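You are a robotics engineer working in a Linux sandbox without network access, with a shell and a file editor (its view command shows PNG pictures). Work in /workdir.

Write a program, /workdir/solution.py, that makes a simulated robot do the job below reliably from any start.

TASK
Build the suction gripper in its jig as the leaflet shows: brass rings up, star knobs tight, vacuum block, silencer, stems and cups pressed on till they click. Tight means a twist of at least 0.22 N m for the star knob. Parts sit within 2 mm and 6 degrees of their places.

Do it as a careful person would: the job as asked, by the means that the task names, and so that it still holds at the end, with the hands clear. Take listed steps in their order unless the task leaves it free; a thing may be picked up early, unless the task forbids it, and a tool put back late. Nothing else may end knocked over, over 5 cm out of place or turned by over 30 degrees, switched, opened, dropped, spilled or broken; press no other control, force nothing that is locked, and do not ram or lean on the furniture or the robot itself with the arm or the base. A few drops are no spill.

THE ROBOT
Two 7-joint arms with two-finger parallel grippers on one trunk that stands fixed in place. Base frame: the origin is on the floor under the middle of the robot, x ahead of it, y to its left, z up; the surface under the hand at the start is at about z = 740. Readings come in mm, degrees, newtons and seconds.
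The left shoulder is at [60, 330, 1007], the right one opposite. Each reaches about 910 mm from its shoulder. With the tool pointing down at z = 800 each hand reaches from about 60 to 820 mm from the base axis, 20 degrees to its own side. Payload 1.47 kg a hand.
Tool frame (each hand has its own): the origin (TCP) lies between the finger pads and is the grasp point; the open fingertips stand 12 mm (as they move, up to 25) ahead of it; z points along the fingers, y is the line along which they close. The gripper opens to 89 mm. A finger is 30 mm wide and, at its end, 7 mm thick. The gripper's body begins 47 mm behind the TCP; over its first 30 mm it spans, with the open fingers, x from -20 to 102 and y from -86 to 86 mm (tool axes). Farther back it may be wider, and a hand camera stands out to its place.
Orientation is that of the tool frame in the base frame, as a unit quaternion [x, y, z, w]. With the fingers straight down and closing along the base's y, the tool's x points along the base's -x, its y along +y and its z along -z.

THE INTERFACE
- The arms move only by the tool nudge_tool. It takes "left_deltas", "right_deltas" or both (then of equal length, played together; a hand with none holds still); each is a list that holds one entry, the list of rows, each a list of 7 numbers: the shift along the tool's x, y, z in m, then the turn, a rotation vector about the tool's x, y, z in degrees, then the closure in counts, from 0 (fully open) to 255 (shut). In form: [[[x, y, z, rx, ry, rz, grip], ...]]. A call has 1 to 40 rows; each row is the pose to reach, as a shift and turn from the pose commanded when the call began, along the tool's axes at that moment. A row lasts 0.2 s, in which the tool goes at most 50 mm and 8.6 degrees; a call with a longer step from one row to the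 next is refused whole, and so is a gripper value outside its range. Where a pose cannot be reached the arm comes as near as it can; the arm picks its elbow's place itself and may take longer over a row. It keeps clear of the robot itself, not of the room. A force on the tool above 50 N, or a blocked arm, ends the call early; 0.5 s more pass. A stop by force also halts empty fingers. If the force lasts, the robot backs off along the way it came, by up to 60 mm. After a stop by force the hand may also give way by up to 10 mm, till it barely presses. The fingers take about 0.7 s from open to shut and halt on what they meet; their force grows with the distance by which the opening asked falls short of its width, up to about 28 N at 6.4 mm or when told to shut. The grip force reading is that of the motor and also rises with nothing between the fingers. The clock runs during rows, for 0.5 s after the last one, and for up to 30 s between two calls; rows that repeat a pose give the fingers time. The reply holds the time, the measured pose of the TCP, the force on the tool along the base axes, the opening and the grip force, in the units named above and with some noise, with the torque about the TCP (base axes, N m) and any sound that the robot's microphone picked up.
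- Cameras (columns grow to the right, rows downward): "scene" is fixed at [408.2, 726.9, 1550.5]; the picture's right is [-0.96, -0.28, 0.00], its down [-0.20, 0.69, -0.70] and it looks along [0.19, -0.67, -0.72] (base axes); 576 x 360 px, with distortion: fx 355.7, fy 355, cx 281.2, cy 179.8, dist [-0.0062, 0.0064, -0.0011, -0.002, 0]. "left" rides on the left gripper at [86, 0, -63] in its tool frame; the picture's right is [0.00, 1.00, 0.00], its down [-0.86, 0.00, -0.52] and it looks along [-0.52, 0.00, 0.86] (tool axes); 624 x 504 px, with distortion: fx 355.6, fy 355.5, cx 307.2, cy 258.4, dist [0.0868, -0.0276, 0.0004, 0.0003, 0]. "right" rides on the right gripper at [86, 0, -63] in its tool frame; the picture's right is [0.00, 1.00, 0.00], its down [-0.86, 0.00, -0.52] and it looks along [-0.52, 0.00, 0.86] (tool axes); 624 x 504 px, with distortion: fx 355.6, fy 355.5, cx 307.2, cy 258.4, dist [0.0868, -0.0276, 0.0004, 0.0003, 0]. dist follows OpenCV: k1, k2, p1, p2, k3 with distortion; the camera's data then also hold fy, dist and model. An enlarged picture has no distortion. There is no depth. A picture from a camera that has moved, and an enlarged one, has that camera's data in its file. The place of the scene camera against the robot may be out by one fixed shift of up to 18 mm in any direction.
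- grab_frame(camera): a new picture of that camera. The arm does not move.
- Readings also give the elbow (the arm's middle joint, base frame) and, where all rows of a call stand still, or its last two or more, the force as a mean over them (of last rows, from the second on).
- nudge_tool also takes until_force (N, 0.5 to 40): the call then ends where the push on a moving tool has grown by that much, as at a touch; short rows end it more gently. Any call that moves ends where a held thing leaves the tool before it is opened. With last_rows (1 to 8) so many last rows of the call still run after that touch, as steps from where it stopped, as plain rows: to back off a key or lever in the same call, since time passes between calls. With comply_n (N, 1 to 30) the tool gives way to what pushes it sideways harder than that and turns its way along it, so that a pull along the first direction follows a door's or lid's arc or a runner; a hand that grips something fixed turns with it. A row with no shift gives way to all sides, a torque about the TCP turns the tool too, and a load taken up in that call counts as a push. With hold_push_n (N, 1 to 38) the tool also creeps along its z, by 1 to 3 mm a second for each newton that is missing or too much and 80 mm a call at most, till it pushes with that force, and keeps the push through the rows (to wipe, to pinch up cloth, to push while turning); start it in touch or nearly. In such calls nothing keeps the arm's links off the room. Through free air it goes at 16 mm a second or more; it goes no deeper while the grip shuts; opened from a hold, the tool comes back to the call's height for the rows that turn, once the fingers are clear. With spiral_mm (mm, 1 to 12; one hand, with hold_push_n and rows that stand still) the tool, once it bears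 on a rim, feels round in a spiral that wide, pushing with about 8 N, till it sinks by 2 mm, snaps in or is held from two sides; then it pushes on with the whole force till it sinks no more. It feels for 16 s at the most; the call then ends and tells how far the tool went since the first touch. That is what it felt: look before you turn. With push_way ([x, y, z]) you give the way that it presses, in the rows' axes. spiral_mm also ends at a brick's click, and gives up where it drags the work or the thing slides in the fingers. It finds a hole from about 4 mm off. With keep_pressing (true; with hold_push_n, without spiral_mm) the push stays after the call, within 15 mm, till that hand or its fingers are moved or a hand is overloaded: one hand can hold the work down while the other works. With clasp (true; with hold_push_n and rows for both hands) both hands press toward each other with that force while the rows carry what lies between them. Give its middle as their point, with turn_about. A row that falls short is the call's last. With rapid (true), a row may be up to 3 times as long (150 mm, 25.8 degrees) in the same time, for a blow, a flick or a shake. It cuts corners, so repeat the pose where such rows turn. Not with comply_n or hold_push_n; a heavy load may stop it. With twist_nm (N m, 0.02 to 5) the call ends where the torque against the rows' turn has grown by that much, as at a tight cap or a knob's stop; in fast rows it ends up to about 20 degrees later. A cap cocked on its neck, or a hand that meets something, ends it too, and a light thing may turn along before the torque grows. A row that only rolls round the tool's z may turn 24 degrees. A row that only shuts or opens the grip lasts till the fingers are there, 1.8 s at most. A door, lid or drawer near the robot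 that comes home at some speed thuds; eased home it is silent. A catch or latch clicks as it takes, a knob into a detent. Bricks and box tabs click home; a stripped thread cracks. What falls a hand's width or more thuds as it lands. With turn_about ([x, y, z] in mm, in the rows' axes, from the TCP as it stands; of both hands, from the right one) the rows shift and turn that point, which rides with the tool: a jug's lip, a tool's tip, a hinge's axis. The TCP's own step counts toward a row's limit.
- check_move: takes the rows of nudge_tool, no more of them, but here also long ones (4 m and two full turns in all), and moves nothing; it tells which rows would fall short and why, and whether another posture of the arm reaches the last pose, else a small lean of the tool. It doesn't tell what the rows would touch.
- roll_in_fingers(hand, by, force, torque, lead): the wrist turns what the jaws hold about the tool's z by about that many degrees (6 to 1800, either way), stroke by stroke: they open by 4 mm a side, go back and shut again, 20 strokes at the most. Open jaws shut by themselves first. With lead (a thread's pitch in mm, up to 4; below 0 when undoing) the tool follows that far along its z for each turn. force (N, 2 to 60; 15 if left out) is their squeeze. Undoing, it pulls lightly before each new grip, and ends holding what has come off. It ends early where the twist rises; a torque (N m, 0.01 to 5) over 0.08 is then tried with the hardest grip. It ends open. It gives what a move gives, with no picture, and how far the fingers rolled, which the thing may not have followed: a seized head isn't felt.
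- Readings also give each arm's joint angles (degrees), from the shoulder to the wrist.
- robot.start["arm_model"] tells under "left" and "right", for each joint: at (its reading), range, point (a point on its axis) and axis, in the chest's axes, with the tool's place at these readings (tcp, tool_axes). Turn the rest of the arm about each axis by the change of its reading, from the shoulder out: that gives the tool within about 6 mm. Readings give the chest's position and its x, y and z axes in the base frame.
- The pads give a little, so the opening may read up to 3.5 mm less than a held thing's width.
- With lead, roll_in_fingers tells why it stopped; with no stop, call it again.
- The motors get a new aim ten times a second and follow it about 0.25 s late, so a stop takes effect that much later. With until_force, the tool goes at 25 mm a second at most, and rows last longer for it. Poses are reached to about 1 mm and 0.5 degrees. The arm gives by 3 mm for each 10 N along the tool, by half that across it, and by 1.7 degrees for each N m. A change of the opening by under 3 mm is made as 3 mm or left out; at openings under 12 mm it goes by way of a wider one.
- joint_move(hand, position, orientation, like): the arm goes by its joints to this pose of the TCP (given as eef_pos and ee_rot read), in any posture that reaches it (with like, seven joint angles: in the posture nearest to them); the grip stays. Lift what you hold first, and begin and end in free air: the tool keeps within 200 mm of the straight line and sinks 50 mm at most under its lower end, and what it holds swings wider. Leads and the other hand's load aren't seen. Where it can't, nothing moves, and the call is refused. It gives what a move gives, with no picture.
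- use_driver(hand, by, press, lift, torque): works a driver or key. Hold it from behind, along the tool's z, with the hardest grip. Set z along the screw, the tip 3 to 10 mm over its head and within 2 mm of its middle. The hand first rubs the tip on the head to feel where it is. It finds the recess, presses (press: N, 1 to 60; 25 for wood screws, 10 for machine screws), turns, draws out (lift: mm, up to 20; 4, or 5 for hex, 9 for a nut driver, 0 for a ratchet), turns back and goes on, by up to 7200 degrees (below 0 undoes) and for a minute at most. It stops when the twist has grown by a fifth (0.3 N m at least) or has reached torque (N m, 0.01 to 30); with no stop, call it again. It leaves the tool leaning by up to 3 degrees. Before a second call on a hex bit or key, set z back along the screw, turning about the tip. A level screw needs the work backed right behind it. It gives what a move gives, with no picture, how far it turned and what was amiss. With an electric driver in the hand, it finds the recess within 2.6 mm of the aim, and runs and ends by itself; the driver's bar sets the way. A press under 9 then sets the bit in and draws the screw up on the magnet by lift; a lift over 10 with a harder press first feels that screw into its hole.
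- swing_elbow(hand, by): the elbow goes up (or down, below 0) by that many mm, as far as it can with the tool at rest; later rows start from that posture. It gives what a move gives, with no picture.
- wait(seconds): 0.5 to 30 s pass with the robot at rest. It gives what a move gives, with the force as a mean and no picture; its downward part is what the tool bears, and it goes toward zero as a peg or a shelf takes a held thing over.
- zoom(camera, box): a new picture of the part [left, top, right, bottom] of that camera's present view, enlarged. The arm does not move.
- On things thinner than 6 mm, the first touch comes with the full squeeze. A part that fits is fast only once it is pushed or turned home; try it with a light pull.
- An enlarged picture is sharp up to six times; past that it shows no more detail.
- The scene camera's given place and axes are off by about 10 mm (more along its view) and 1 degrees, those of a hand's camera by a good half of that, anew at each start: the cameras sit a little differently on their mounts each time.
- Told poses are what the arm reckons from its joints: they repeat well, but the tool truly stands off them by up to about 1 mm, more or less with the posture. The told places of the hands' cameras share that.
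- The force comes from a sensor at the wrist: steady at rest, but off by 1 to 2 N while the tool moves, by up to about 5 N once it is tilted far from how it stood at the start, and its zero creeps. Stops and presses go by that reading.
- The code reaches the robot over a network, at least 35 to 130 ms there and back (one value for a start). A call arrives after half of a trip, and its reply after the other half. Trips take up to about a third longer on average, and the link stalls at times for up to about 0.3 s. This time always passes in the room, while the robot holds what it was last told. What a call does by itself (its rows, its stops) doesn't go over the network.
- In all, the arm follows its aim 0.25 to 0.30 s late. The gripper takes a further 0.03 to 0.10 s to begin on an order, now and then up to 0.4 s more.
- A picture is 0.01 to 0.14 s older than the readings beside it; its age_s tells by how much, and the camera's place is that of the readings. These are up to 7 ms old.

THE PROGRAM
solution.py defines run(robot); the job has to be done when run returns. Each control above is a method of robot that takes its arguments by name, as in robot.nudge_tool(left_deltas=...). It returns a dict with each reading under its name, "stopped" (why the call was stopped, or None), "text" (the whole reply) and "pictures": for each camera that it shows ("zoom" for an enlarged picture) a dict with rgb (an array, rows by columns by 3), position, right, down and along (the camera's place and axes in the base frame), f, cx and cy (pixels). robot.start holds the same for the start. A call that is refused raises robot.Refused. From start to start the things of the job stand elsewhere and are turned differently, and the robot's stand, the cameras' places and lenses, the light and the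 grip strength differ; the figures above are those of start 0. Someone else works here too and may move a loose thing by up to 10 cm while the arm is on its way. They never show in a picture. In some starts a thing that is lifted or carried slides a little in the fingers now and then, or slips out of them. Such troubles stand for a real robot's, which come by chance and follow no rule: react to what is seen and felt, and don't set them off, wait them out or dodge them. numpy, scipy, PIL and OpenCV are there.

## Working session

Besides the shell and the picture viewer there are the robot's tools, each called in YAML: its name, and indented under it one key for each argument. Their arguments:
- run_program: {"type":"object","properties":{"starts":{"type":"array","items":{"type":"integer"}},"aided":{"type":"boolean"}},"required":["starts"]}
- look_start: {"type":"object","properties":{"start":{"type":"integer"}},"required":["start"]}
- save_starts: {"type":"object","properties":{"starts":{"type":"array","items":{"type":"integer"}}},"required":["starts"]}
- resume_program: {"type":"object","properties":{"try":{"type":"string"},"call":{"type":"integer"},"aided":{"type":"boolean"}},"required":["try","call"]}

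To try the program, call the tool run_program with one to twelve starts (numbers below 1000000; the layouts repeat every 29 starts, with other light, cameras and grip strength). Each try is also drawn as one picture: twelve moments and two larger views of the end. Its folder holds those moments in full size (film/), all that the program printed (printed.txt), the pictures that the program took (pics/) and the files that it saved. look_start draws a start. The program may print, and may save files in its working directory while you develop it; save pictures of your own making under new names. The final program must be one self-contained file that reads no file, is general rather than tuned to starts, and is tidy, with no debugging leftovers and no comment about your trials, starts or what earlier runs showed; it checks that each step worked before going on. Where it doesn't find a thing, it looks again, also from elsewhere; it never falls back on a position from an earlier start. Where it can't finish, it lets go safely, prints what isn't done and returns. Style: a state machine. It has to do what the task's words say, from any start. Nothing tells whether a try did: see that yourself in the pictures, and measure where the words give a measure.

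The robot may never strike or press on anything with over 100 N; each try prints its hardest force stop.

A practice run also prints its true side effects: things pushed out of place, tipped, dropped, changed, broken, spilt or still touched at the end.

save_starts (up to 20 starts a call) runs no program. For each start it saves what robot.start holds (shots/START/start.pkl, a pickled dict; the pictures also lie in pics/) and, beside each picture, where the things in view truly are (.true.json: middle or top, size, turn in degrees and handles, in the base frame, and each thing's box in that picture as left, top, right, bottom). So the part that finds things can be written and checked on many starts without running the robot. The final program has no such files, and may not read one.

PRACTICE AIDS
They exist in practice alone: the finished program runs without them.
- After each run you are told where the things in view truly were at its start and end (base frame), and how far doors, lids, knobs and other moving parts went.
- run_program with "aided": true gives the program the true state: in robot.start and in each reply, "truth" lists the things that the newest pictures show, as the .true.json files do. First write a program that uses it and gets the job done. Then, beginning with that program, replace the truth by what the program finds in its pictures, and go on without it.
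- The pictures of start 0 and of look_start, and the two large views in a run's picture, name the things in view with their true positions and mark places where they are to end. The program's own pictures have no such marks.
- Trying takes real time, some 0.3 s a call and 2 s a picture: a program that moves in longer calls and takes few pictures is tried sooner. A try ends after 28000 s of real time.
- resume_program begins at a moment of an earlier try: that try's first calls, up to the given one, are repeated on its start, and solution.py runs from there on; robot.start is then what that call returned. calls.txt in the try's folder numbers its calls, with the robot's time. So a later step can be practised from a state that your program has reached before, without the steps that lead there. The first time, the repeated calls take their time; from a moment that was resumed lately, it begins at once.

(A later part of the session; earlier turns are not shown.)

```bash
cd /workdir && cat src/c_vision.py
```

```text
# ------------------------------------------------------------------ vision

MOUNT = shift(86, 0, -63)
MOUNT[:3, :3] = np.array([[0, 1, 0], [-0.8558, 0, -0.5173], [-0.5173, 0, 0.8558]]).T
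DIRECTIONS = 8


@dataclass(eq=False)
class Thing:
    kind: Kind
    pose: np.ndarray
    quality: float = 0.0

    @property
    def shape(self):
        return self.kind.shape

    @property
    def centre(self):
        return apply(self.pose, self.shape.centre)

    def hides(self, points, eye, grow=0.5):
        back = inv(self.pose)
        return self.shape.hides(apply(back, points), apply(back, eye), grow)


class Camera:
    """What is learnt about one hand camera: the error of its told place, and the mat's colour in it."""

    def __init__(self):
        self.correction = np.eye(4)
        self.mat = None

    def learn_colour(self, rgb):
        logs = np.log(cv2.GaussianBlur(rgb.astype(np.float32), (0, 0), 1.5) + 4)[::3, ::3].reshape(-1, 3)
        red, blue = logs[:, 0] - logs[:, 1], logs[:, 2] - logs[:, 1]
        green = (red < -0.08) & (red > -0.5) & (red + blue < -0.14) & (blue < 0.08) & (logs[:, 1] > 4)
        if green.mean() > 0.25 or self.mat is None:
            self.mat = np.median(logs[green if green.any() else ~green], axis=0)


class View:
    """One picture of a hand camera."""

    def __init__(self, picture, camera, opening):
        self.rgb = np.ascontiguousarray(picture['rgb'])
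        self.camera = camera
        self.gripper = gripper_shape(round(opening))
        self.told = shift(*picture['position'])
        self.told[:3, :3] = Rotation.from_matrix(np.array([picture[k] for k in ('right', 'down', 'along')]).T).as_matrix()
        self.focal = np.array([picture['f'], picture.get('fy', picture['f'])])
        self.middle = np.array([picture['cx'], picture['cy']])
        self.wide = 'dist' in picture
        self.dist = picture['dist'] if self.wide else np.zeros(5)
        self.tool = self.told @ inv(MOUNT)
        self.soft = cv2.GaussianBlur(np.sqrt(self.rgb.astype(np.float32) / 255), (0, 0), 0.8)
        self.noise = float(np.median(np.linalg.norm(self.soft[::3, 2:] - self.soft[::3, :-2], axis=2))) / 2
        self.levels, self.tracked = {}, {}

    @property
    def pose(self):
        return self.told @ self.camera.correction

    @property
    def eye(self):
        return self.pose[:3, 3]

    def rebase(self, move):
        """Take it that the hand truly stood elsewhere, by that move."""
        self.told, self.tool = move @ self.told, move @ self.tool

    def pixels(self, points):
        """Pixels of points in the camera's frame."""
        depth = np.maximum(points[..., 2], 1e-3)
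        x, y = np.clip(points[..., 0] / depth, -1.5, 1.5), np.clip(points[..., 1] / depth, -1.5, 1.5)
        k1, k2, p1, p2, _ = self.dist
        r2 = x * x + y * y
        k = 1 + k1 * r2 + k2 * r2 * r2
        bent = [x * k + 2 * p1 * x * y + p2 * (r2 + 2 * x * x), y * k + 2 * p2 * x * y + p1 * (r2 + 2 * y * y)]
        return self.middle + self.focal * np.stack(bent, -1)

    def inside(self, pixels, border=3):
        return within(pixels, border, np.array(self.rgb.shape[1::-1]) - 1 - border)

    def behind_fingers(self, points, grow=1.5):
        back = inv(self.tool)
        lens = apply(back, self.eye)
        points = apply(back, points)
        return self.gripper.hides(points, lens + 30 * unit(points - lens)[:, None], grow)

    def shows(self, points, hiders=()):
        """Which points of the room lie in the picture with nothing before them."""
        seen = self.inside(self.pixels(apply(inv(self.pose), points))) & ~self.behind_fingers(points)
        for thing in hiders:
            along = unit(points - self.eye)
            close = seen & (np.linalg.norm(np.cross(thing.centre - self.eye, along), axis=1) < thing.shape.radius + 2)
            seen[close] = ~thing.hides(points[close], self.eye)
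        return seen

    def colours(self, rgb):
        """The colour classes, as bits, of smoothed pixel values."""
        logs = np.log(rgb + 4) - self.camera.mat
        a, b = logs[..., 0] - logs[..., 1] - 0.17, logs[..., 2] - logs[..., 1] - 0.09
        light = logs.max(-1)
        mat = (a < -0.085) & (a > -0.4) & (a + b < -0.15) & (b > -0.25) & (light > -1.3)
        classes = {MAT: mat,
                   GREY: (a > -0.11) & (a < 0.16) & (np.abs(b) < 0.2) & (a + b > -0.19) & (light > -0.9),
                   DARK: (np.abs(a) < 0.3) & (np.abs(b) < 0.3) & (light < -0.55) & ~mat,
                   RED: (a > 0.35) & (b > -0.45 * a),
                   ORANGE: (a > 0.3) & (b < -0.45 * a) & (b > -2.2 * a),
                   YELLOW: (a > 0) & (a < 0.55) & (b < -0.3) & (b < -1.5 * a),
                   BLUE: (b > 0.2) & (a < -0.03),
                   CREAM: (a > 0.02) & (a < 0.25) & (b < -0.1) & (b > -0.45) & (light > -0.3)}
        return sum(mask.astype(np.uint8) * np.uint8(bit) for bit, mask in classes.items())

    def level(self, distance, grain):
        """The picture prepared for searching, with pixels of about `grain` mm at that distance."""
        shrink = 1.5 ** max(0, round(np.log(grain * self.focal[0] / distance) / np.log(1.5)))
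        if shrink not in self.levels:
            self.levels[shrink] = Level(self, shrink)
        return self.levels[shrink]


class Level:
    """A shrunk, undistorted picture as colour classes and edge strength by direction."""

    def __init__(self, view, shrink):
        self.focal, self.middle = view.focal / shrink, view.middle / shrink
        self.size = np.round(np.array(view.rgb.shape[1::-1]) / shrink).astype(int)
        u, v = np.meshgrid(np.arange(self.size[0]), np.arange(self.size[1]))
        self.rays = np.stack([(u - self.middle[0]) / self.focal[0], (v - self.middle[1]) / self.focal[1], 1 + 0 * u], -1)
        source = view.pixels(self.rays).astype(np.float32)
        rgb = cv2.remap(cv2.GaussianBlur(view.rgb.astype(np.float32), (0, 0), 0.55 * shrink + 0.2), source, None,
                        cv2.INTER_LINEAR, borderMode=cv2.BORDER_REPLICATE)
        blocked = view.behind_fingers(apply(view.pose, 200 * self.rays[1::3, 1::3].reshape(-1, 3)), 2.0)
        blocked = blocked.reshape(self.rays[1::3, 1::3].shape[:2]).astype(np.uint8)
        self.valid = view.inside(source, 1) & (cv2.resize(blocked, tuple(self.size)) == 0)
        self.valid[[0, -1]] = self.valid[:, [0, -1]] = False
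        self.colours = view.colours(rgb) * self.valid
        soft = np.sqrt(rgb / 255)
        dx, dy = cv2.Sobel(soft, -1, 1, 0, scale=1 / 8), cv2.Sobel(soft, -1, 0, 1, scale=1 / 8)
        angles = np.arange(DIRECTIONS) * np.pi / DIRECTIONS
        across = np.stack([np.linalg.norm(dy * np.cos(t) - dx * np.sin(t), axis=2) for t in angles], -1)
        floor = 0.004 + 1.5 * view.noise / shrink
        strength = np.clip((across - 1.2 * np.roll(across, DIRECTIONS // 2, -1) - floor) / 0.025, 0, 1).astype(np.float32)
        self.corners = np.minimum(*np.split(cv2.blur(strength, (15, 15)), 2, -1)).max(-1)
        self.edges = 0.7 * cv2.dilate(strength, np.ones((3, 3))) + 0.3 * strength

    def cells(self, points):
        uv = np.rint(self.middle + self.focal * points[..., :2] / np.maximum(points[..., 2:], 1e-3))
        uv = np.clip(uv, 0, self.size - 1).astype(np.int32)
        return uv[..., 1], uv[..., 0]


def thin(count, limit):
    return np.linspace(0, count - 1, min(count, limit)).astype(int)


def visible_skin(shape, eye, limit):
    pick = np.flatnonzero(shape.colours)
    pick = pick[thin(len(pick), 3 * limit)]
    pick = pick[~shape.hides(shape.skin[pick], eye)]
    return shape.skin[pick], shape.colours[pick]


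def sweep(view, shape, pose, offsets, grain, count=90):
    """Evidence, from -0.5 to 0.5, that the shape stands at the pose shifted by each of the offsets."""
    back = inv(view.pose)
    placed = back @ pose
    level = view.level(np.linalg.norm(apply(placed, shape.centre)), grain)
    eye = inv(placed)[:3, 3]
    points, tangents = shape.edges(eye)
    pick = thin(len(points), count)
    points, tangents = apply(placed, points[pick]), tangents[pick] @ placed[:3, :3].T
    flat = tangents[:, :2] * points[:, 2:] - points[:, :2] * tangents[:, 2:]
    direction = np.rint(np.arctan2(flat[:, 1], flat[:, 0]) * DIRECTIONS / np.pi).astype(int) % DIRECTIONS
    moves = (offsets @ back[:3, :3].T).astype(np.float32)[:, None]
    v, u = level.cells(points.astype(np.float32) + moves)
    evidence = ((level.edges[v, u, direction] - 0.3) * level.valid[v, u]).mean(1)
    skin, colours = visible_skin(shape, eye, 25)
    if len(skin):
        v, u = level.cells(apply(placed, skin).astype(np.float32) + moves)
        evidence += 0.6 * ((((level.colours[v, u] & colours) > 0) - 0.7) * level.valid[v, u]).mean(1)
    return evidence


def match_edges(view, placed, points, tangents, reach):
    """For each edge point: the edge's normal in the picture, the nearest real edge and its strength."""
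    pixels = view.pixels(apply(placed, points))
    along = unit(view.pixels(apply(placed, points + 0.1 * tangents)) - pixels)
    normals = np.c_[-along[:, 1], along[:, 0]]
    steps = np.arange(-np.ceil(2.5 * reach + 2), np.ceil(2.5 * reach + 2) + 0.1, 0.5)
    line = pixels[:, None] + normals[:, None] * steps[None, :, None]
    profile = sum(cv2.remap(view.soft, (line + side * along[:, None]).astype(np.float32), None, cv2.INTER_LINEAR,
                            borderMode=cv2.BORDER_REPLICATE) for side in (-1.5, 0, 1.5)) / 3
    slope, steps = np.linalg.norm(profile[:, 2:] - profile[:, :-2], axis=2), steps[1:-1]
    peaks = (slope[:, 1:-1] > slope[:, :-2]) & (slope[:, 1:-1] >= slope[:, 2:]) & (slope[:, 1:-1] > 0.008 + 1.5 * view.noise)
    merit = peaks * np.minimum(slope[:, 1:-1], 0.05) * np.exp(-0.5 * (steps[1:-1] / reach) ** 2)
    best, rows = merit.argmax(1) + 1, np.arange(len(points))
    before, top, after = slope[rows, best - 1], slope[rows, best], slope[rows, best + 1]
    found = merit.max(1) > 0
    offsets = found * (steps[best] + 0.25 * (before - after) / np.minimum(before - 2 * top + after, -1e-6))
    return normals, pixels + normals * offsets[:, None], offsets, found * np.minimum(top / 0.04, 1)


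def visible_edges(view, thing, hiders):
    points, tangents = thing.shape.edges(apply(inv(thing.pose), view.eye))
    seen = view.shows(apply(thing.pose, points), hiders) if len(points) else np.zeros(0, bool)
    return points[seen], tangents[seen], seen.mean() if len(points) else 0.0


def adjust(things, views, model, spread, slack, hiders=()):
    """Fit the parameters x of model(x) -> (move of the things, move of the camera) to the pictures' edges."""
    spread = np.asarray(spread, float)
    x = np.zeros(len(spread))
    for stage, reach_mm in enumerate(slack * np.array([1, 0.7, 0.5, 0.35, 0.25, 0.15, 0.1])):
        moves = [model(x + 1e-3 * e) for e in [0 * x, *np.eye(len(x))]]
        residuals, slopes, scales = [], [], []
        for view, thing in itertools.product(views, things):
            placed = [inv(view.pose @ camera) @ move @ thing.pose for move, camera in moves]
            if stage in (0, 3):
                others = [Thing(t.kind, moves[0][0] @ t.pose) for t in things if t is not thing] + list(hiders)
                view.tracked[thing] = visible_edges(view, Thing(thing.kind, view.pose @ placed[0]), others)
            points, tangents, _ = view.tracked[thing]
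            if len(points) < 5:
                continue
            reach = max(1.2, reach_mm * view.focal[0] / np.linalg.norm(apply(placed[0], points).mean(0)))
            normals, targets, _, weights = match_edges(view, placed[0], points, tangents, reach)
            errors = np.array([dot(view.pixels(apply(p, points)) - targets, normals) * weights for p in placed])
            residuals.append(errors[0])
            slopes.append((errors[1:] - errors[0]).T / 1e-3)
            scales.append(np.full(len(points), max(reach / 2.5, 0.6)))
        if not residuals:
            break
        r, jacobian, scale = np.concatenate(residuals), np.vstack(slopes), np.concatenate(scales)
        step = np.zeros(len(x))
        for _ in range(6):
            w = 0.25 / (scale ** 2 + (r + jacobian @ step) ** 2)
            step = -np.linalg.solve(jacobian.T @ (jacobian * w[:, None]) + np.diag(spread ** -2.0),
                                    jacobian.T @ (w * r) + x / spread ** 2)
        x = x + step
    for view in views:
        view.tracked.clear()
    return model(x)


def fit(things, views, spread, slack=3.0, hiders=(), axes=UPRIGHT):
    """The move that lays the things on the pictures; spread is its likely size along and about the axes."""
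    pivot = axes.copy()
    pivot[:3, 3] = things[0].centre
    back = inv(pivot)
    return adjust(things, views, lambda x: (pivot @ small(x) @ back, UPRIGHT), spread, slack, hiders)[0]


def judge(thing, view, hiders=()):
    """How well the picture agrees with the thing (0 to 1), and how much of the thing it can show."""
    points, tangents, share = visible_edges(view, thing, hiders)
    if len(points) < 8:
        return 0.0, 0.0
    placed = inv(view.pose) @ thing.pose
    tolerance = max(1.0, 0.5 * view.focal[0] / np.linalg.norm(apply(placed, thing.shape.centre)))
    _, _, offsets, weights = match_edges(view, placed, points, tangents, tolerance)
    quality = np.mean((np.abs(offsets) < tolerance) * np.minimum(2 * weights, 1))
    skin, colours = visible_skin(thing.shape, inv(placed)[:3, 3], 60)
    seen = view.shows(apply(thing.pose, skin), hiders) if len(skin) else np.zeros(0, bool)
    if seen.sum() > 3:
        u, v = np.rint(view.pixels(apply(placed, skin[seen]))).astype(int).T
        quality *= min(1.0, np.mean(view.colours(255 * view.soft[v, u] ** 2) & colours[seen] > 0) / 0.8)
    return float(quality), share


def spots(view, level, mask, height):
    """Where the rays of the marked pixels meet the level plane at that height."""
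    rays = level.rays[mask] @ view.pose[:3, :3].T
    rays = rays[rays[:, 2] < -0.45 * np.linalg.norm(rays, axis=1)]
    return view.eye + rays * ((height - view.eye[2]) / rays[:, 2:])


def key_spots(view, kind, height, pitch):
    """Grid points at which the picture has the colour and the corners to hold the middle of such a thing."""
    distance = (view.eye[2] - height) / max(-view.pose[2, 2], 0.5)
    level = view.level(distance, 1.2)
    reach = 2 * round(kind.key_reach * level.focal[0] / distance) + 1
    mask = cv2.dilate((level.colours & kind.key > 0).astype(np.uint8), np.ones((reach, reach))) > 0
    if kind.key & METAL:
        mask &= cv2.dilate(level.corners, np.ones((5, 5))) > 0.035
    points = spots(view, level, mask & level.valid, height)
    cells = np.unique(np.rint(points[:, :2] / pitch), axis=0)
    return np.c_[cells * pitch, np.full(len(cells), height)]


def resting(rest, shape, support):
    """The pose of a resting thing whose middle is over the origin."""
    pose = shift(z=support) @ rest
    pose[:2, 3] -= apply(pose, shape.centre)[:2]
    return pose


def guesses(view, kind, rest, support, allowed, limit):
    """The most likely places in one picture, as (evidence, pose)."""
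    start = resting(rest, kind.shape, support)
    grain = max(1.2, kind.shape.radius / 50)
    points = key_spots(view, kind, apply(start, kind.shape.centre)[2], 1.7 * grain)
    points = points[allowed(view, points)] * [1, 1, 0]
    period = kind.period if abs(rest[2, 2]) > 0.999 else 360
    yaws = np.linspace(0, period, max(1, int(period * kind.shape.radius / (230 * grain))), endpoint=False)
    evidence = np.zeros((len(yaws), len(points)))
    tiles = np.unique(np.floor(points / (70 * grain)), axis=0, return_inverse=True)[1].ravel()
    for tile in np.unique(tiles):
        middle = points[tiles == tile].mean(0)
        for row, yaw in zip(evidence, yaws):
            row[tiles == tile] = sweep(view, kind.shape, shift(*middle) @ turn(z=yaw) @ start, points[tiles == tile] - middle, grain)
    found, best = [], evidence.max(0)
    while len(found) < limit and len(best) and best.max() > 0.05:
        i = best.argmax()
        found.append((best[i], shift(*points[i]) @ turn(z=yaws[evidence[:, i].argmax()]) @ start))
        best[np.linalg.norm(points - points[i], axis=1) < 0.6 * kind.shape.radius] = 0
    return found


def rib_guesses(view, kind, rest, support, allowed, limit):
    """The places at which one picture shows the ribs of a lying stem, as (evidence, pose)."""
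    pitch, spacing, height = 0.6, 3.0, support + 14
    level = view.level(400, 6.0)
    points = spots(view, level, level.valid, height)
    points = points[np.linalg.norm(points - view.eye, axis=1) < 0.95 * view.focal[0]]
    if len(points) < 10:
        return []
    x, y = np.meshgrid(*(np.arange(low, high, pitch) for low, high in zip(points.min(0)[:2], points.max(0)[:2])))
    plane = np.stack([x, y, height + 0 * x], -1)
    source = view.pixels(apply(inv(view.pose), plane)).astype(np.float32)
    flat = cv2.remap(view.soft.mean(2), source, None, cv2.INTER_LINEAR, borderMode=cv2.BORDER_REPLICATE)
    fine = (flat - cv2.GaussianBlur(flat, (0, 0), 2.0)) * view.inside(source)
    u, v = np.meshgrid(*[pitch * np.arange(-20, 21)] * 2)
    yaws, evidence = np.arange(0, 180, 10), []
    for yaw in np.radians(yaws):
        along, across = u * np.cos(yaw) + v * np.sin(yaw), v * np.cos(yaw) - u * np.sin(yaw)
        window = np.exp(-0.5 * ((along / 6) ** 2 + (across / 2.5) ** 2))
        window /= window.sum()
        waves = [cv2.filter2D(fine, -1, window * wave(2 * np.pi * along / spacing)) for wave in (np.cos, np.sin)]
        evidence.append(np.hypot(*waves) / (np.sqrt(np.abs(cv2.filter2D(fine ** 2, -1, window))) + 0.006))
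    best = np.max(evidence, axis=0)
    peaks = (best > 0.17) & (best == cv2.dilate(best, np.ones((25, 25))))
    points, turns, marks = plane[peaks], yaws[np.array(evidence)[:, peaks].argmax(0)], best[peaks]
    start = resting(rest, kind.shape, support)
    order = [i for i in np.argsort(-marks) if allowed(view, points[[i]])[0]]
    return [(marks[i], shift(*points[i, :2]) @ turn(z=turns[i]) @ start) for i in order[:limit]]


def best_view(thing, views, hiders):
    """The picture that shows the thing best, if any shows enough of it."""
    shares = [visible_edges(view, thing, hiders)[2] for view in views]
    merits = [share ** 3 * view.focal[0] / np.linalg.norm(view.eye - thing.centre) for view, share in zip(views, shares)]
    best = int(np.argmax(merits))
    return views[best] if shares[best] > 0.35 else None


def settle(thing, view, hiders, slack=2.0, lift=0.1, lean=0.05):
    """The thing fitted to the picture; by default as one that rests on a level surface."""
    spread = (slack, slack, lift, lean, lean, 60 * slack / thing.shape.radius)
    result = Thing(thing.kind, fit([thing], [view], spread, slack, hiders) @ thing.pose)
    quality, share = judge(result, view, hiders)
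    result.quality = quality * min(1.0, share / 0.6)
    return result


def about(point, move):
    return shift(*point) @ move @ shift(*-np.asarray(point))


def grid(*ticks):
    return np.array(list(itertools.product(*ticks)), float)


def sharpen(thing, view, turns, offsets):
    """The best of the thing's poses after one of the turns (about its middle) and one of the shifts."""
    poses = [about(thing.centre, move) @ thing.pose for move in turns]
    grain = max(0.6, thing.shape.radius / 90)
    evidence = np.array([sweep(view, thing.shape, pose, offsets, grain, 160) for pose in poses])
    row, column = np.unravel_index(evidence.argmax(), evidence.shape)
    return Thing(thing.kind, shift(*offsets[column]) @ poses[row])


def locate(thing, views, hiders):
    """A resting thing whose place is roughly known, fitted to the best picture; a lying one may be end for end."""
    view = best_view(thing, views, hiders)
    if view is None:
        return Thing(thing.kind, thing.pose, 0.0)
    standing = abs(thing.pose[2, 2]) > 0.9
    turns = [0] if standing and not thing.kind.period else np.arange(-2, 3) * 100 / thing.shape.radius
    ends = (0,) if standing else (0, 180)
    offsets = grid(np.arange(-7, 8), np.arange(-7, 8), [0])
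    options = [sharpen(thing, view, [turn(z=end + a) for a in turns], offsets) for end in ends]
    return max((settle(option, view, hiders) for option in options), key=lambda t: t.quality)


def seated(thing, views, hiders):
    """A part that has been put in a seat, fitted to the pictures; it may stand high or lean."""
    lean = 60 / thing.shape.radius
    heights = sharpen(thing, views[-1], [UPRIGHT], grid([0], [0], np.arange(-8, 8.1, 0.5)))
    options = []
    for start, spread, slack in ((heights, (0.5, 0.5, 1.5, lean, lean, 1), 1.5), (thing, (3, 3, 3, 3 * lean, 3 * lean, 3), 5.0)):
        if thing.kind is KNOB:
            start = sharpen(start, views[-1], [turn(z=a) for a in range(-30, 30, 5)], np.zeros((1, 3)))
        seen = Thing(thing.kind, fit([start], views, spread, slack, hiders) @ start.pose)
        seen.quality = judge(seen, views[-1], hiders)[0] - 0.1 * len(options)
        options.append(seen)
    return max(options, key=lambda t: t.quality)


def search(kind, rest, views, known, allowed, support=TABLE, tries=4):
    """Things of a kind that lie a certain way in the pictures, apart from the known ones."""
    def free(view, points):
        keep = allowed(points)
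        keep[keep] = view.shows(points[keep], known)
        return keep

    scouts = [view for view in views if view.wide == (kind.shape.radius > 40)] or views
    guesser = rib_guesses if kind is STEM else guesses
    ranked = [guess for view in scouts for guess in guesser(view, kind, rest, support, free, tries)]
    found = []
    for _, pose in sorted(ranked, key=lambda guess: -guess[0]):
        thing = Thing(kind, pose)
        if len(found) < tries and all(np.linalg.norm(thing.centre - t.centre) > 0.5 * kind.shape.radius for t in found):
            found.append(locate(thing, views, known))
    return found


def overlap(a, b):
    if np.linalg.norm(a.centre - b.centre) > a.shape.radius + b.shape.radius:
        return False
    return bool(np.mean(b.shape.distance(apply(inv(b.pose) @ a.pose, a.shape.skin)) < -1.0) > 0.08
                or np.linalg.norm(a.centre - b.centre) < 6)


def sweep_region(kind, views, middle, extent, yaws, grain):
    """The best place for a large fixed thing within a region, by all the pictures together."""
    xs, ys = (np.arange(-e, e + 1, 1.7 * grain) for e in extent)
    offsets = np.array([(x, y, 0) for x in xs for y in ys])
    poses = [shift(middle[0], middle[1], TABLE) @ turn(z=yaw) for yaw in yaws]
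    evidence = np.array([sum(sweep(view, kind.shape, pose, offsets, grain) for view in views) for pose in poses])
    row, column = np.unravel_index(evidence.argmax(), evidence.shape)
    return Thing(kind, shift(*offsets[column]) @ poses[row], float(evidence.max()))


def calibrate(camera, views, jig):
    """Learn how a camera truly sits on its hand from pictures of the jig; gives the jig's place."""
    def model(x):
        return jig.pose @ shift(x[6], x[7]) @ turn(z=x[8]) @ inv(jig.pose), small(x)

    def errors(x):
        move, correction = model(x)
        gaps = [apply(inv(view.pose @ correction) @ move @ jig.pose, corners) - seen for view, seen in sightings]
        return np.r_[np.ravel(gaps), x / spread]

    spread = np.array([6, 6, 6, 1, 1, 1, 20, 20, 3.0])
    jig = Thing(JIG, shift(*jig.pose[:2, 3], TABLE) @ turn(z=wrap(heading(jig.pose[:, 0]), 180)))
    corners, sightings = np.array([(x, y, 20) for x in (-50, 50) for y in (-100, 100)]), []
    for view in views:
        rough = sweep_region(JIG, [view], jig.pose[:3, 3], (30, 30), heading(jig.pose[:, 0]) + np.arange(-4, 5, 2), 2.0)
        rough.pose = fit([rough], [view], (4, 4, 6, 1, 1, 2), 4.0) @ rough.pose
        if judge(rough, view)[0] > 0.45:
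            sightings.append((view, apply(inv(view.pose) @ rough.pose, corners)))
    if len(sightings) < 3:
        return Thing(JIG, jig.pose, 0.0)
    move, correction = model(least_squares(errors, np.zeros(9), loss='soft_l1').x)
    for slack in (3.0, 1.5):
        jig, camera.correction = Thing(JIG, move @ jig.pose), camera.correction @ correction
        move, correction = adjust([jig], views, model, spread, slack)
    jig, camera.correction = Thing(JIG, move @ jig.pose), camera.correction @ correction
    jig.quality = float(np.median([judge(jig, view)[0] for view in views]))
    return jig
```

```bash
cd /workdir && cat src/d_arm.py src/e_bench.py tmp/hook.py
```

```text
# ------------------------------------------------------------------ arms

SHOULDER = {'left': np.array([60.0, 330.0, 1007.0]), 'right': np.array([60.0, -330.0, 1007.0])}
SPIN = {'left': -1, 'right': 1}
LINKS = np.array([(0, 0, 0), (0, 0, 0), (0, 0, 0), (52.5, 0, 293), (-77.5, 0, 342.5), (0, 0, 0), (-76, 0, 97)])
FLANGE = shift(z=149.8) @ turn(z=180)
JOINT_LOW = np.array([-175, -116, -175, -3, -175, -95, -175])
JOINT_HIGH = np.array([175, 118, 175, 181, 175, 178, 175])
FULL_OPENING = 88.9


def solve_arm(side, poses, swivel=0.0):
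    """Joint angles for tool poses, with the elbow swung outward by `swivel`, and the room left to the limits."""
    poses = np.asarray(poses).reshape(-1, 4, 4)
    shoulder, spin, z = SHOULDER[side], SPIN[side], poses[:, :3, 2]
    upper, lower = np.linalg.norm(LINKS[3]), np.linalg.norm(LINKS[4])
    base = poses[:, :3, 3] - (LINKS[6, 2] + FLANGE[2, 3]) * z
    wrist = base - 38 * unit(base - shoulder)
    for _ in range(14):
        reach, line, before = np.linalg.norm(wrist - shoulder, axis=1), unit(wrist - shoulder), wrist
        span = np.clip(reach, 60, upper + lower - 0.01)
        above = unit(UP - line * line[:, 2:])
        bend = above * np.cos(np.radians(swivel)) - spin * np.cross(above, line) * np.sin(np.radians(swivel))
        along = (upper ** 2 - lower ** 2 + span ** 2) / (2 * span)
        elbow = shoulder + line * along[:, None] + bend * np.sqrt(np.maximum(upper ** 2 - along ** 2, 0))[:, None]
        axis4, way = np.cross(bend, line), unit(wrist - elbow)
        axis5 = (way * LINKS[4, 2] - np.cross(axis4, way) * LINKS[4, 0]) / lower
        axis6 = unit(np.cross(axis5, z))
        offset = np.cross(axis6, z)
        wrist = base - LINKS[6, 0] * offset
    way = unit(elbow - shoulder)
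    axis3 = (way * LINKS[3, 2] - np.cross(axis4, way) * LINKS[3, 0]) / upper
    lean = np.where(dot(axis3, line * [1, 1, 0]) > 0, 1, -1)
    azimuth = np.arctan2(lean * axis3[:, 1], lean * axis3[:, 0])
    axis2 = np.c_[-np.sin(azimuth), np.cos(azimuth), 0 * azimuth]

    def angle(a, b, axis):
        return np.degrees(np.arctan2(dot(np.cross(a, b), axis), dot(a, b)))

    joints = np.c_[spin * np.degrees(azimuth), angle(UP, axis3, axis2), spin * angle(axis2, axis4, axis3),
                   (angle(axis3, axis5, axis4) + 90) % 360 - 90, spin * angle(axis4, axis6, axis5),
                   angle(axis5, z, axis6), spin * angle(offset, -poses[:, :3, 0], z)]
    room = np.minimum(joints - JOINT_LOW, JOINT_HIGH - joints).min(1)
    room = np.minimum.reduce([room, (648 - reach) / 1.5, (reach - 205) / 2, joints[:, 5] - 5])
    return joints, np.where(np.linalg.norm(wrist - before, axis=1) < 0.5, room, -1)


def arm_frames(side, joints):
    """The tool's pose, the elbow and the wrist at these joint angles."""
    pose, origins = shift(*SHOULDER[side]), []
    for i, (link, angle) in enumerate(zip(LINKS, joints)):
        pose = pose @ shift(*link) @ (turn(y=angle) if i % 2 else turn(z=SPIN[side] * angle))
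        origins.append(pose[:3, 3])
    return pose @ FLANGE, origins[3], origins[5]


def pointing(position, way, camera_side):
    """The tool pose with the fingers along `way` and the camera toward `camera_side`."""
    z = unit(way)
    y = unit(np.cross(z, camera_side))
    pose = shift(*position)
    pose[:3, :3] = np.array([np.cross(y, z), y, z]).T
    return pose


def raised(pose, height):
    return shift(z=height) @ pose


class Setback(Exception):
    """A step did not go as planned."""


class Dropped(Setback):
    """The held part is no longer between the fingers."""


@dataclass
class Held:
    """A part between the fingers, at `offset` in the tool frame."""
    kind: Kind
    offset: np.ndarray
    least_opening: float


class Hand:
    """One arm: its readings, the pose that it was last told to reach, and its camera."""

    def __init__(self, robot, side):
        self.robot, self.side = robot, side
        self.camera = Camera()
        self.bias = np.zeros(3)
        self.closure = 0.0
        self.held = None
        self.parked = False
        self.clicked = False
        self.read(robot.start)
        self.first_view = self.view_of(robot.start['pictures'][side])

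    def read(self, reply, expected=None):
        """Take in a reply; `expected` is where the call should have brought the tool."""
        side = self.side
        self.pose = shift(*(np.array(reply[side + '_eef_pos']) + self.bias))
        self.pose[:3, :3] = Rotation.from_quat(reply[side + '_ee_rot']).as_matrix()
        self.joints = np.array(reply[side + '_joint angles'])
        self.force = np.array(reply[side + '_force'])
        self.opening = reply[side + '_opening']
        self.stopped = reply['stopped'] or ''
        self.text = reply['text']
        self.clicked |= any(line.startswith('heard') and ('snap' in line or 'click' in line) for line in self.text.splitlines())
        miss = None if expected is None or self.stopped else vector(inv(expected) @ self.pose)
        if miss is None or np.linalg.norm(miss) > 2.5:
            self.aim = self.pose.copy()
        else:
            self.aim = expected @ small(0.25 * miss)

    def check_hold(self):
        if self.held and (self.opening < self.held.least_opening or 'left the tool' in self.stopped):
            raise Dropped('a part slipped out of the fingers')

    def follow(self, poses, **options):
        """Run the tool through poses that lie one row apart; says whether it got to the end."""
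        for start in range(0, len(poses), 40):
            chunk, back = poses[start:start + 40], inv(self.aim)
            rows = [[*(vector(back @ pose) * [1e-3, 1e-3, 1e-3, 1, 1, 1]).tolist(), self.closure] for pose in chunk]
            self.read(self.robot.nudge_tool(**{self.side + '_deltas': [rows]}, **options), chunk[-1])
            self.check_hold()
            if self.stopped:
                return False
        return True

    def glide(self, goal, speed=150.0, **options):
        """Move in a straight line, at so many mm a second."""
        way = vector(inv(self.aim) @ goal)
        count = int(max(1, np.ceil(np.linalg.norm(way[:3]) / (0.2 * speed)), np.ceil(np.linalg.norm(way[3:]) / 8)))
        return self.follow([self.aim @ small(way * min(i / count, 1)) for i in range(1, count + 2)], **options)

    def step(self, x=0.0, y=0.0, z=0.0, **options):
        """Shift the tool's aim along the base's axes."""
        return self.glide(shift(x, y, z) @ self.aim, **options)

    def bear_down(self, unloaded, force, travel):
        """Push down in small steps, giving way sideways, till something clicks or the force or the travel is reached."""
        self.clicked, start = False, self.pose[2, 3]
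        for _ in range(40):
            load = self.force - unloaded
            if self.clicked or load[2] > force or start - self.pose[2, 3] > travel:
                break
            sideways = np.clip(0.12 * load[:2], -1.0, 1.0)
            if not self.follow([shift(*sideways, -1.2) @ self.aim] * 3):
                break

    def jump(self, goal, joints):
        """Move by the joints, into the given posture."""
        try:
            reply = self.robot.joint_move(hand=self.side, position=(goal[:3, 3] - self.bias).tolist(), like=joints.tolist(),
                                          orientation=Rotation.from_matrix(goal[:3, :3]).as_quat().tolist())
        except self.robot.Refused:
            return False
        self.read(reply, goal)
        self.check_hold()
        return not self.stopped

    def aim_fingers(self, opening):
        """Set the opening that the next rows ask for."""
        self.closure = float(np.clip(255 * (1 - opening / FULL_OPENING), 0, 255))

    def move_fingers(self, opening):
        self.aim_fingers(opening)
        self.follow([self.aim] * 2)

    def view_of(self, picture):
        view = View(picture, self.camera, self.opening)
        change = view.tool[:3, 3] - self.pose[:3, 3]
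        if np.linalg.norm(change) < 4:
            self.bias += change
            self.pose, self.aim = shift(*change) @ self.pose, shift(*change) @ self.aim
        if view.wide:
            self.camera.learn_colour(view.rgb)
        return view

    def look(self):
        return self.view_of(self.robot.grab_frame(camera=self.side)['pictures'][self.side])

    def zoom(self, view, point, size):
        """An enlarged picture, `size` mm high, of a point that the view shows."""
        local = apply(inv(view.pose), point)
        frame = np.array(view.rgb.shape[1::-1])
        half = np.clip(size / 2 * view.focal[0] / local[2], frame[1] / 12, frame[1] / 2 - 1) * frame / frame[1]
        middle = np.clip(view.pixels(local), half, frame - half)
        box = [int(edge) for edge in (*(middle - half), *(middle + half))]
        return self.view_of(self.robot.zoom(camera=self.side, box=box)['pictures']['zoom'])

    def study(self, point, size):
        """A whole picture and an enlarged one of the point."""
        wide = self.look()
        return [wide, self.zoom(wide, point, size)]


# ------------------------------------------------------------------ the bench

LIKELY = 0.45
PARTS = {BEAM: 1, KNOB: 2, BLOCK: 1, CUP: 4, ARM: 2, STEM: 4, SILENCER: 1}


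@dataclass(eq=False)
class Seat:
    """A place in the finished gripper, in the jig's frame, and the part that has been put there."""
    kind: Kind
    pose: np.ndarray
    parent: 'Seat' = None
    part: Thing = None
    fastened: bool = False
    done: bool = False
    reviewed: bool = False
    tries: int = 0


def leaflet_steps():
    """The seats in the leaflet's order; the far rings come first, as the hand reaches past the near ones."""
    beam = Seat(BEAM, shift(z=14) @ turn(z=90))
    arms = {s: Seat(ARM, shift(0, 85 * s, 50), beam) for s in SIDES}
    knobs = [Seat(KNOB, shift(0, 85 * s, 62), beam) for s in SIDES]
    block = Seat(BLOCK, shift(z=50) @ turn(z=90), beam)
    stems = [Seat(STEM, shift(x, 85 * s, 50.5), arms[s]) for x in (70, -70) for s in SIDES]
    cups = [Seat(CUP, raised(stem.pose, 40.5), stem) for stem in stems]
    return [beam, *arms.values(), *knobs, block, Seat(SILENCER, shift(z=64), block), *stems, *cups]


class Bench:
    """What is known about the things on the bench."""

    def __init__(self):
        self.jig = None
        self.seats = leaflet_steps()
        self.fixtures, self.loose = [], []
        self.mat = None

    @property
    def built(self):
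        return [seat.part for seat in self.seats if seat.part]

    @property
    def future(self):
        """The parts as they will stand in the seats that are still empty."""
        return [Thing(seat.kind, self.place_of(seat)) for seat in self.seats if not seat.part]

    def things(self, *without):
        return [t for t in (*self.built[::-1], self.jig, *self.loose, *self.fixtures) if t and t not in without]

    def place_of(self, seat):
        """Where the seat is, given how the part under it has come to stand."""
        pose = self.jig.pose @ seat.pose
        if seat.parent and seat.parent.part:
            move = seat.parent.part.pose @ inv(self.jig.pose @ seat.parent.pose)
            pose[:2, 3] = apply(move, pose[:3, 3])[:2]
        return pose

    def missing(self, kind):
        return PARTS[kind] - sum(t.kind is kind for t in self.built + self.loose)

    def holds(self, points):
        """Which points lie over the part of the bench where things can be."""
        return within(points[:, :2], self.mat[0] - (20, 140), self.mat[1] + (170, 140))

    def map_out(self, views):
        """Find the mat, and the things that stand around the jig."""
        cells = []
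        for view in views:
            level = view.level(400, 4.0)
            green = cv2.erode((level.colours & MAT > 0).astype(np.uint8), np.ones((7, 7))) > 0
            cells.append(np.rint(spots(view, level, green, TABLE)[:, :2] / 10))
        self.mat = 10 * np.percentile(np.unique(np.vstack(cells), axis=0), (1.5, 98.5), axis=0) + [[-18], [18]]
        self.fixtures = []
        for kind, middle, extent, turns, grain in ((RACK, (50, -270), (60, 60), 6, 2.0), (BIN, (320, -450), (70, 70), 8, 3.0),
                                                   (LEAFLET, (220, 0), (130, 260), 18, 4.0)):
            yaws = heading(self.jig.pose[:, 0]) + np.arange(-turns, turns + 1, 2)
            thing = sweep_region(kind, views, apply(self.jig.pose, (*middle, 0)), extent, yaws, grain)
            thing.pose = fit([thing], views, (5, 5, 0.01, 0.01, 0.01, 2), 1.5 * grain, self.things()) @ thing.pose
            self.fixtures.append(thing)

    def confirm(self, views, point, reach):
        """Fit the loose parts near the point anew where the pictures show them well; forget those that are gone."""
        for part in [p for p in self.loose if np.linalg.norm(p.centre - point) < reach + p.shape.radius]:
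            others = self.things(part)
            if max(visible_edges(view, part, others)[2] for view in views) > 0.6:
                seen = locate(part, views, others)
                if seen.quality > LIKELY:
                    part.pose, part.quality = seen.pose, seen.quality
                else:
                    self.loose.remove(part)

    def find(self, views, rest=0, support=TABLE, allowed=None):
        """Search the pictures for the missing parts, lying in their first, second or third way."""
        for kind in PARTS:
            if self.missing(kind) and rest < len(kind.rests):
                tries = self.missing(kind) + (8 if kind is STEM else 4)
                found = search(kind, kind.rests[rest], views, self.things(), allowed or self.holds, support, tries)
                for thing in sorted(found, key=lambda t: -t.quality):
                    if thing.quality > LIKELY and self.missing(kind) and not any(overlap(thing, t) for t in self.things()):
                        self.loose.append(thing)

    def find_anyhow(self, views):
        """Search the pictures for the missing parts, however they lie on the bench or on the jig's plate."""
        def on_plate(points):
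            return within(apply(inv(self.jig.pose), points)[:, :2], (-61, -129), (61, 129))

        for rest in range(3):
            self.find(views, rest)
            self.find(views, rest, TABLE + 10, on_plate)


# ---- development hooks (not part of the final program)
import pickle as _pk, time as _tm, sys as _sys, resource as _rs, traceback as _tb
np.set_printoptions(suppress=True,precision=1,linewidth=220)
_LOG=open('log.txt','w'); _N=[0]; _T0=_tm.time(); _NOW=[0]; _TRUTH=[[]]; _B=[None]; _CALLS=[0]
def log(*a): print(*a,file=_LOG,flush=True)
def _dump(B): return dict(mat=B.mat,things=[(t.kind.name,t.pose,t.quality) for t in B.things() if t not in B.built],seats=[(None if s.part is None else s.part.pose,s.fastened,s.done) for s in B.seats])
_vo=Hand.view_of
def _view_of(self,p):
    v=_vo(self,p); v.number=_N[0]
    ok,enc=cv2.imencode('.png',p['rgb'],[cv2.IMWRITE_PNG_COMPRESSION,2])
    _pk.dump(dict(pic={k:x for k,x in p.items() if k!='rgb'},enc=enc,side=self.side,opening=self.opening,pose=self.pose,bias=self.bias.copy(),corr=self.camera.correction,mat=self.camera.mat,joints=self.joints,
        held=None if not self.held else (self.held.kind.name,self.held.offset),bench=None if _B[0] is None else _dump(_B[0].bench),truth=_TRUTH[0]),open(f'v{_N[0]:03d}.pkl','wb'))
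    log('      view',_N[0],self.side,'zoom' if 'dist' not in p else ''); _N[0]+=1
    return v
Hand.view_of=_view_of
_rd=Hand.read
def _read(self,r,expected=None):
    _rd(self,r,expected); _NOW[0]=r['time_s']
    fr=_sys._getframe(1); names=[]
    while fr and len(names)<5:
        names.append(fr.f_code.co_name); fr=fr.f_back
    extra=[l for l in r['text'].split('\n') if not l.startswith(('time_s','left','right','chest','truth','stops so far'))]
    extra=' '.join(extra).replace("; the commanded pose now lies on the row's line, as far along as the tool got",'').replace('the force on the tool changed by as much as was asked','TOUCH')
    e='' if expected is None else f'err {(self.pose-expected)[:3,3]}'
    log('   ',r['time_s'],f'#{_CALLS[0]}',self.side[0],[n for n in names if n not in('follow','glide','step','jump')][0],self.pose[:3,3],e,'F',self.force,'op',self.opening,'J',self.joints.round().astype(int),extra)
Hand.read=_read
def _near(kind,p):
    T=[t for t in _TRUTH[0] if t['name']==kind.name]
    if not T: return ''
    t=min(T,key=lambda t:np.linalg.norm(np.array(t['centre'])-p))
    return f"truth d {np.array(t['centre'])-p} tilt {t['tilt']}"
def _desc(c):
    t,l=c.take,c.leave
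    return f"{c.part.kind.name} {c.hand.side[0]} at {c.part.centre.round()} q {c.part.quality:.2f} tilt {angle_between(t.pose[:3,2],-UP):.0f} w {t.span:.0f}/{t.opening:.0f} sw {t.swivel} cost {t.cost:.1f} least {t.least} -> {'seat' if c.seat else 'SPOT'} {l.target[:3,3].round()} tilt {angle_between(l.pose[:3,2],-UP):.0f} op {l.opening:.0f} sw {l.swivel} cost {l.cost:.1f}"
def _wrap_state(name):
    f=getattr(Builder,name)
    def g(self):
        _B[0]=self; c0=_tm.process_time()
        log(f'STATE {name} t={_NOW[0]} call {_CALLS[0]} real={_tm.time()-_T0:.0f} cpu={c0:.0f} rss={_rs.getrusage(0).ru_maxrss//1024}',_desc(self.carry) if name=='pick' else repr(self.trouble) if name=='recover' else '')
        _pk.dump(dict(bench=_dump(self.bench),cams={h.side:(h.camera.correction,h.camera.mat,h.bias,h.parked) for h in self.hands}),open(f's{_CALLS[0]:04d}_{name}.pkl','wb')) if name in('choose','search') else None
        try: r=f(self)
        except (Setback,self.robot.Refused) as e: log('SETBACK',repr(e)); raise
        except Exception: log('CRASH',_tb.format_exc()); raise
        if name in('survey','search'): log('  FOUND',{k.name:self.bench.missing(k) for k in PARTS if self.bench.missing(k)},' '.join(f'{t.kind.name[-4:]}:{t.quality:.2f}' for t in self.bench.things()))
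        if STOP and STOP(self,name,r): _pk.dump(_dump(self.bench),open('bench.pkl','wb')); return State.FINISH
        return r
    setattr(Builder,name,g)
for _s in State: _wrap_state(_s.name.lower())
_rh=Builder.regard_held
def _regard(self,hand,views):
    o=hand.held.offset; k=hand.held.kind
    try: _rh(self,hand,views)
    finally:
        n=hand.held.offset; t=Thing(k,views[0].tool@n)
        log('  HELD',k.name,'shift',apply(n,k.shape.centre)-apply(o,k.shape.centre),'turn',vector(n@inv(o))[3:],'q %.2f'%judge(t,views[1])[0],_near(k,t.centre))
Builder.regard_held=_regard
_rg=Builder.register
def _register(self,views,hiders=()):
    d=_rg(self,views,hiders); J=self.bench.jig.pose
    log('  DRIFT',vector(inv(J)@d@J).round(2).tolist(),'q %.2f'%judge(self.bench.jig,views[0],self.bench.things(self.bench.jig)+list(hiders))[0],'beam',vector(inv(J@self.bench.seats[0].pose)@self.bench.seats[0].part.pose) if self.bench.seats[0].part else '')
    return d
Builder.register=_register
_mf=misfit
def misfit(pose,place,kind):
    r=_mf(pose,place,kind); log('  MISFIT',kind.name,np.array(r)); return r
_se=seated
def seated(*a):
    r=_se(*a); log('  SEATED q %.2f'%r.quality,_near(r.kind,r.centre)); return r
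_cf=Bench.confirm
def _confirm(self,views,point,reach):
    b=[(t,t.centre) for t in self.loose]; _cf(self,views,point,reach)
    log('  CONFIRM',' | '.join(f"{t.kind.name} {'GONE' if t not in self.loose else ''} q {t.quality:.2f} moved {np.linalg.norm(t.centre-c):.1f} {_near(t.kind,t.centre)}" for t,c in b if t not in self.loose or np.linalg.norm(t.centre-c)>0))
Bench.confirm=_confirm
class _Robot:
    def __init__(s,r): s._r=r
    def __getattr__(s,n):
        a=getattr(s._r,n)
        if n in('start','Refused'): return a
        def f(**k):
            _CALLS[0]+=1
            try: r=a(**k)
            except s._r.Refused as e: log('    REFUSED',n,str(e)[:300]); raise
            t=r.get('truth')
            if t: _TRUTH[0]=t if isinstance(t,list) else t['things']
            return r
        return f
STOP=None
def run(robot):
    Builder(_Robot(robot)).run()
```

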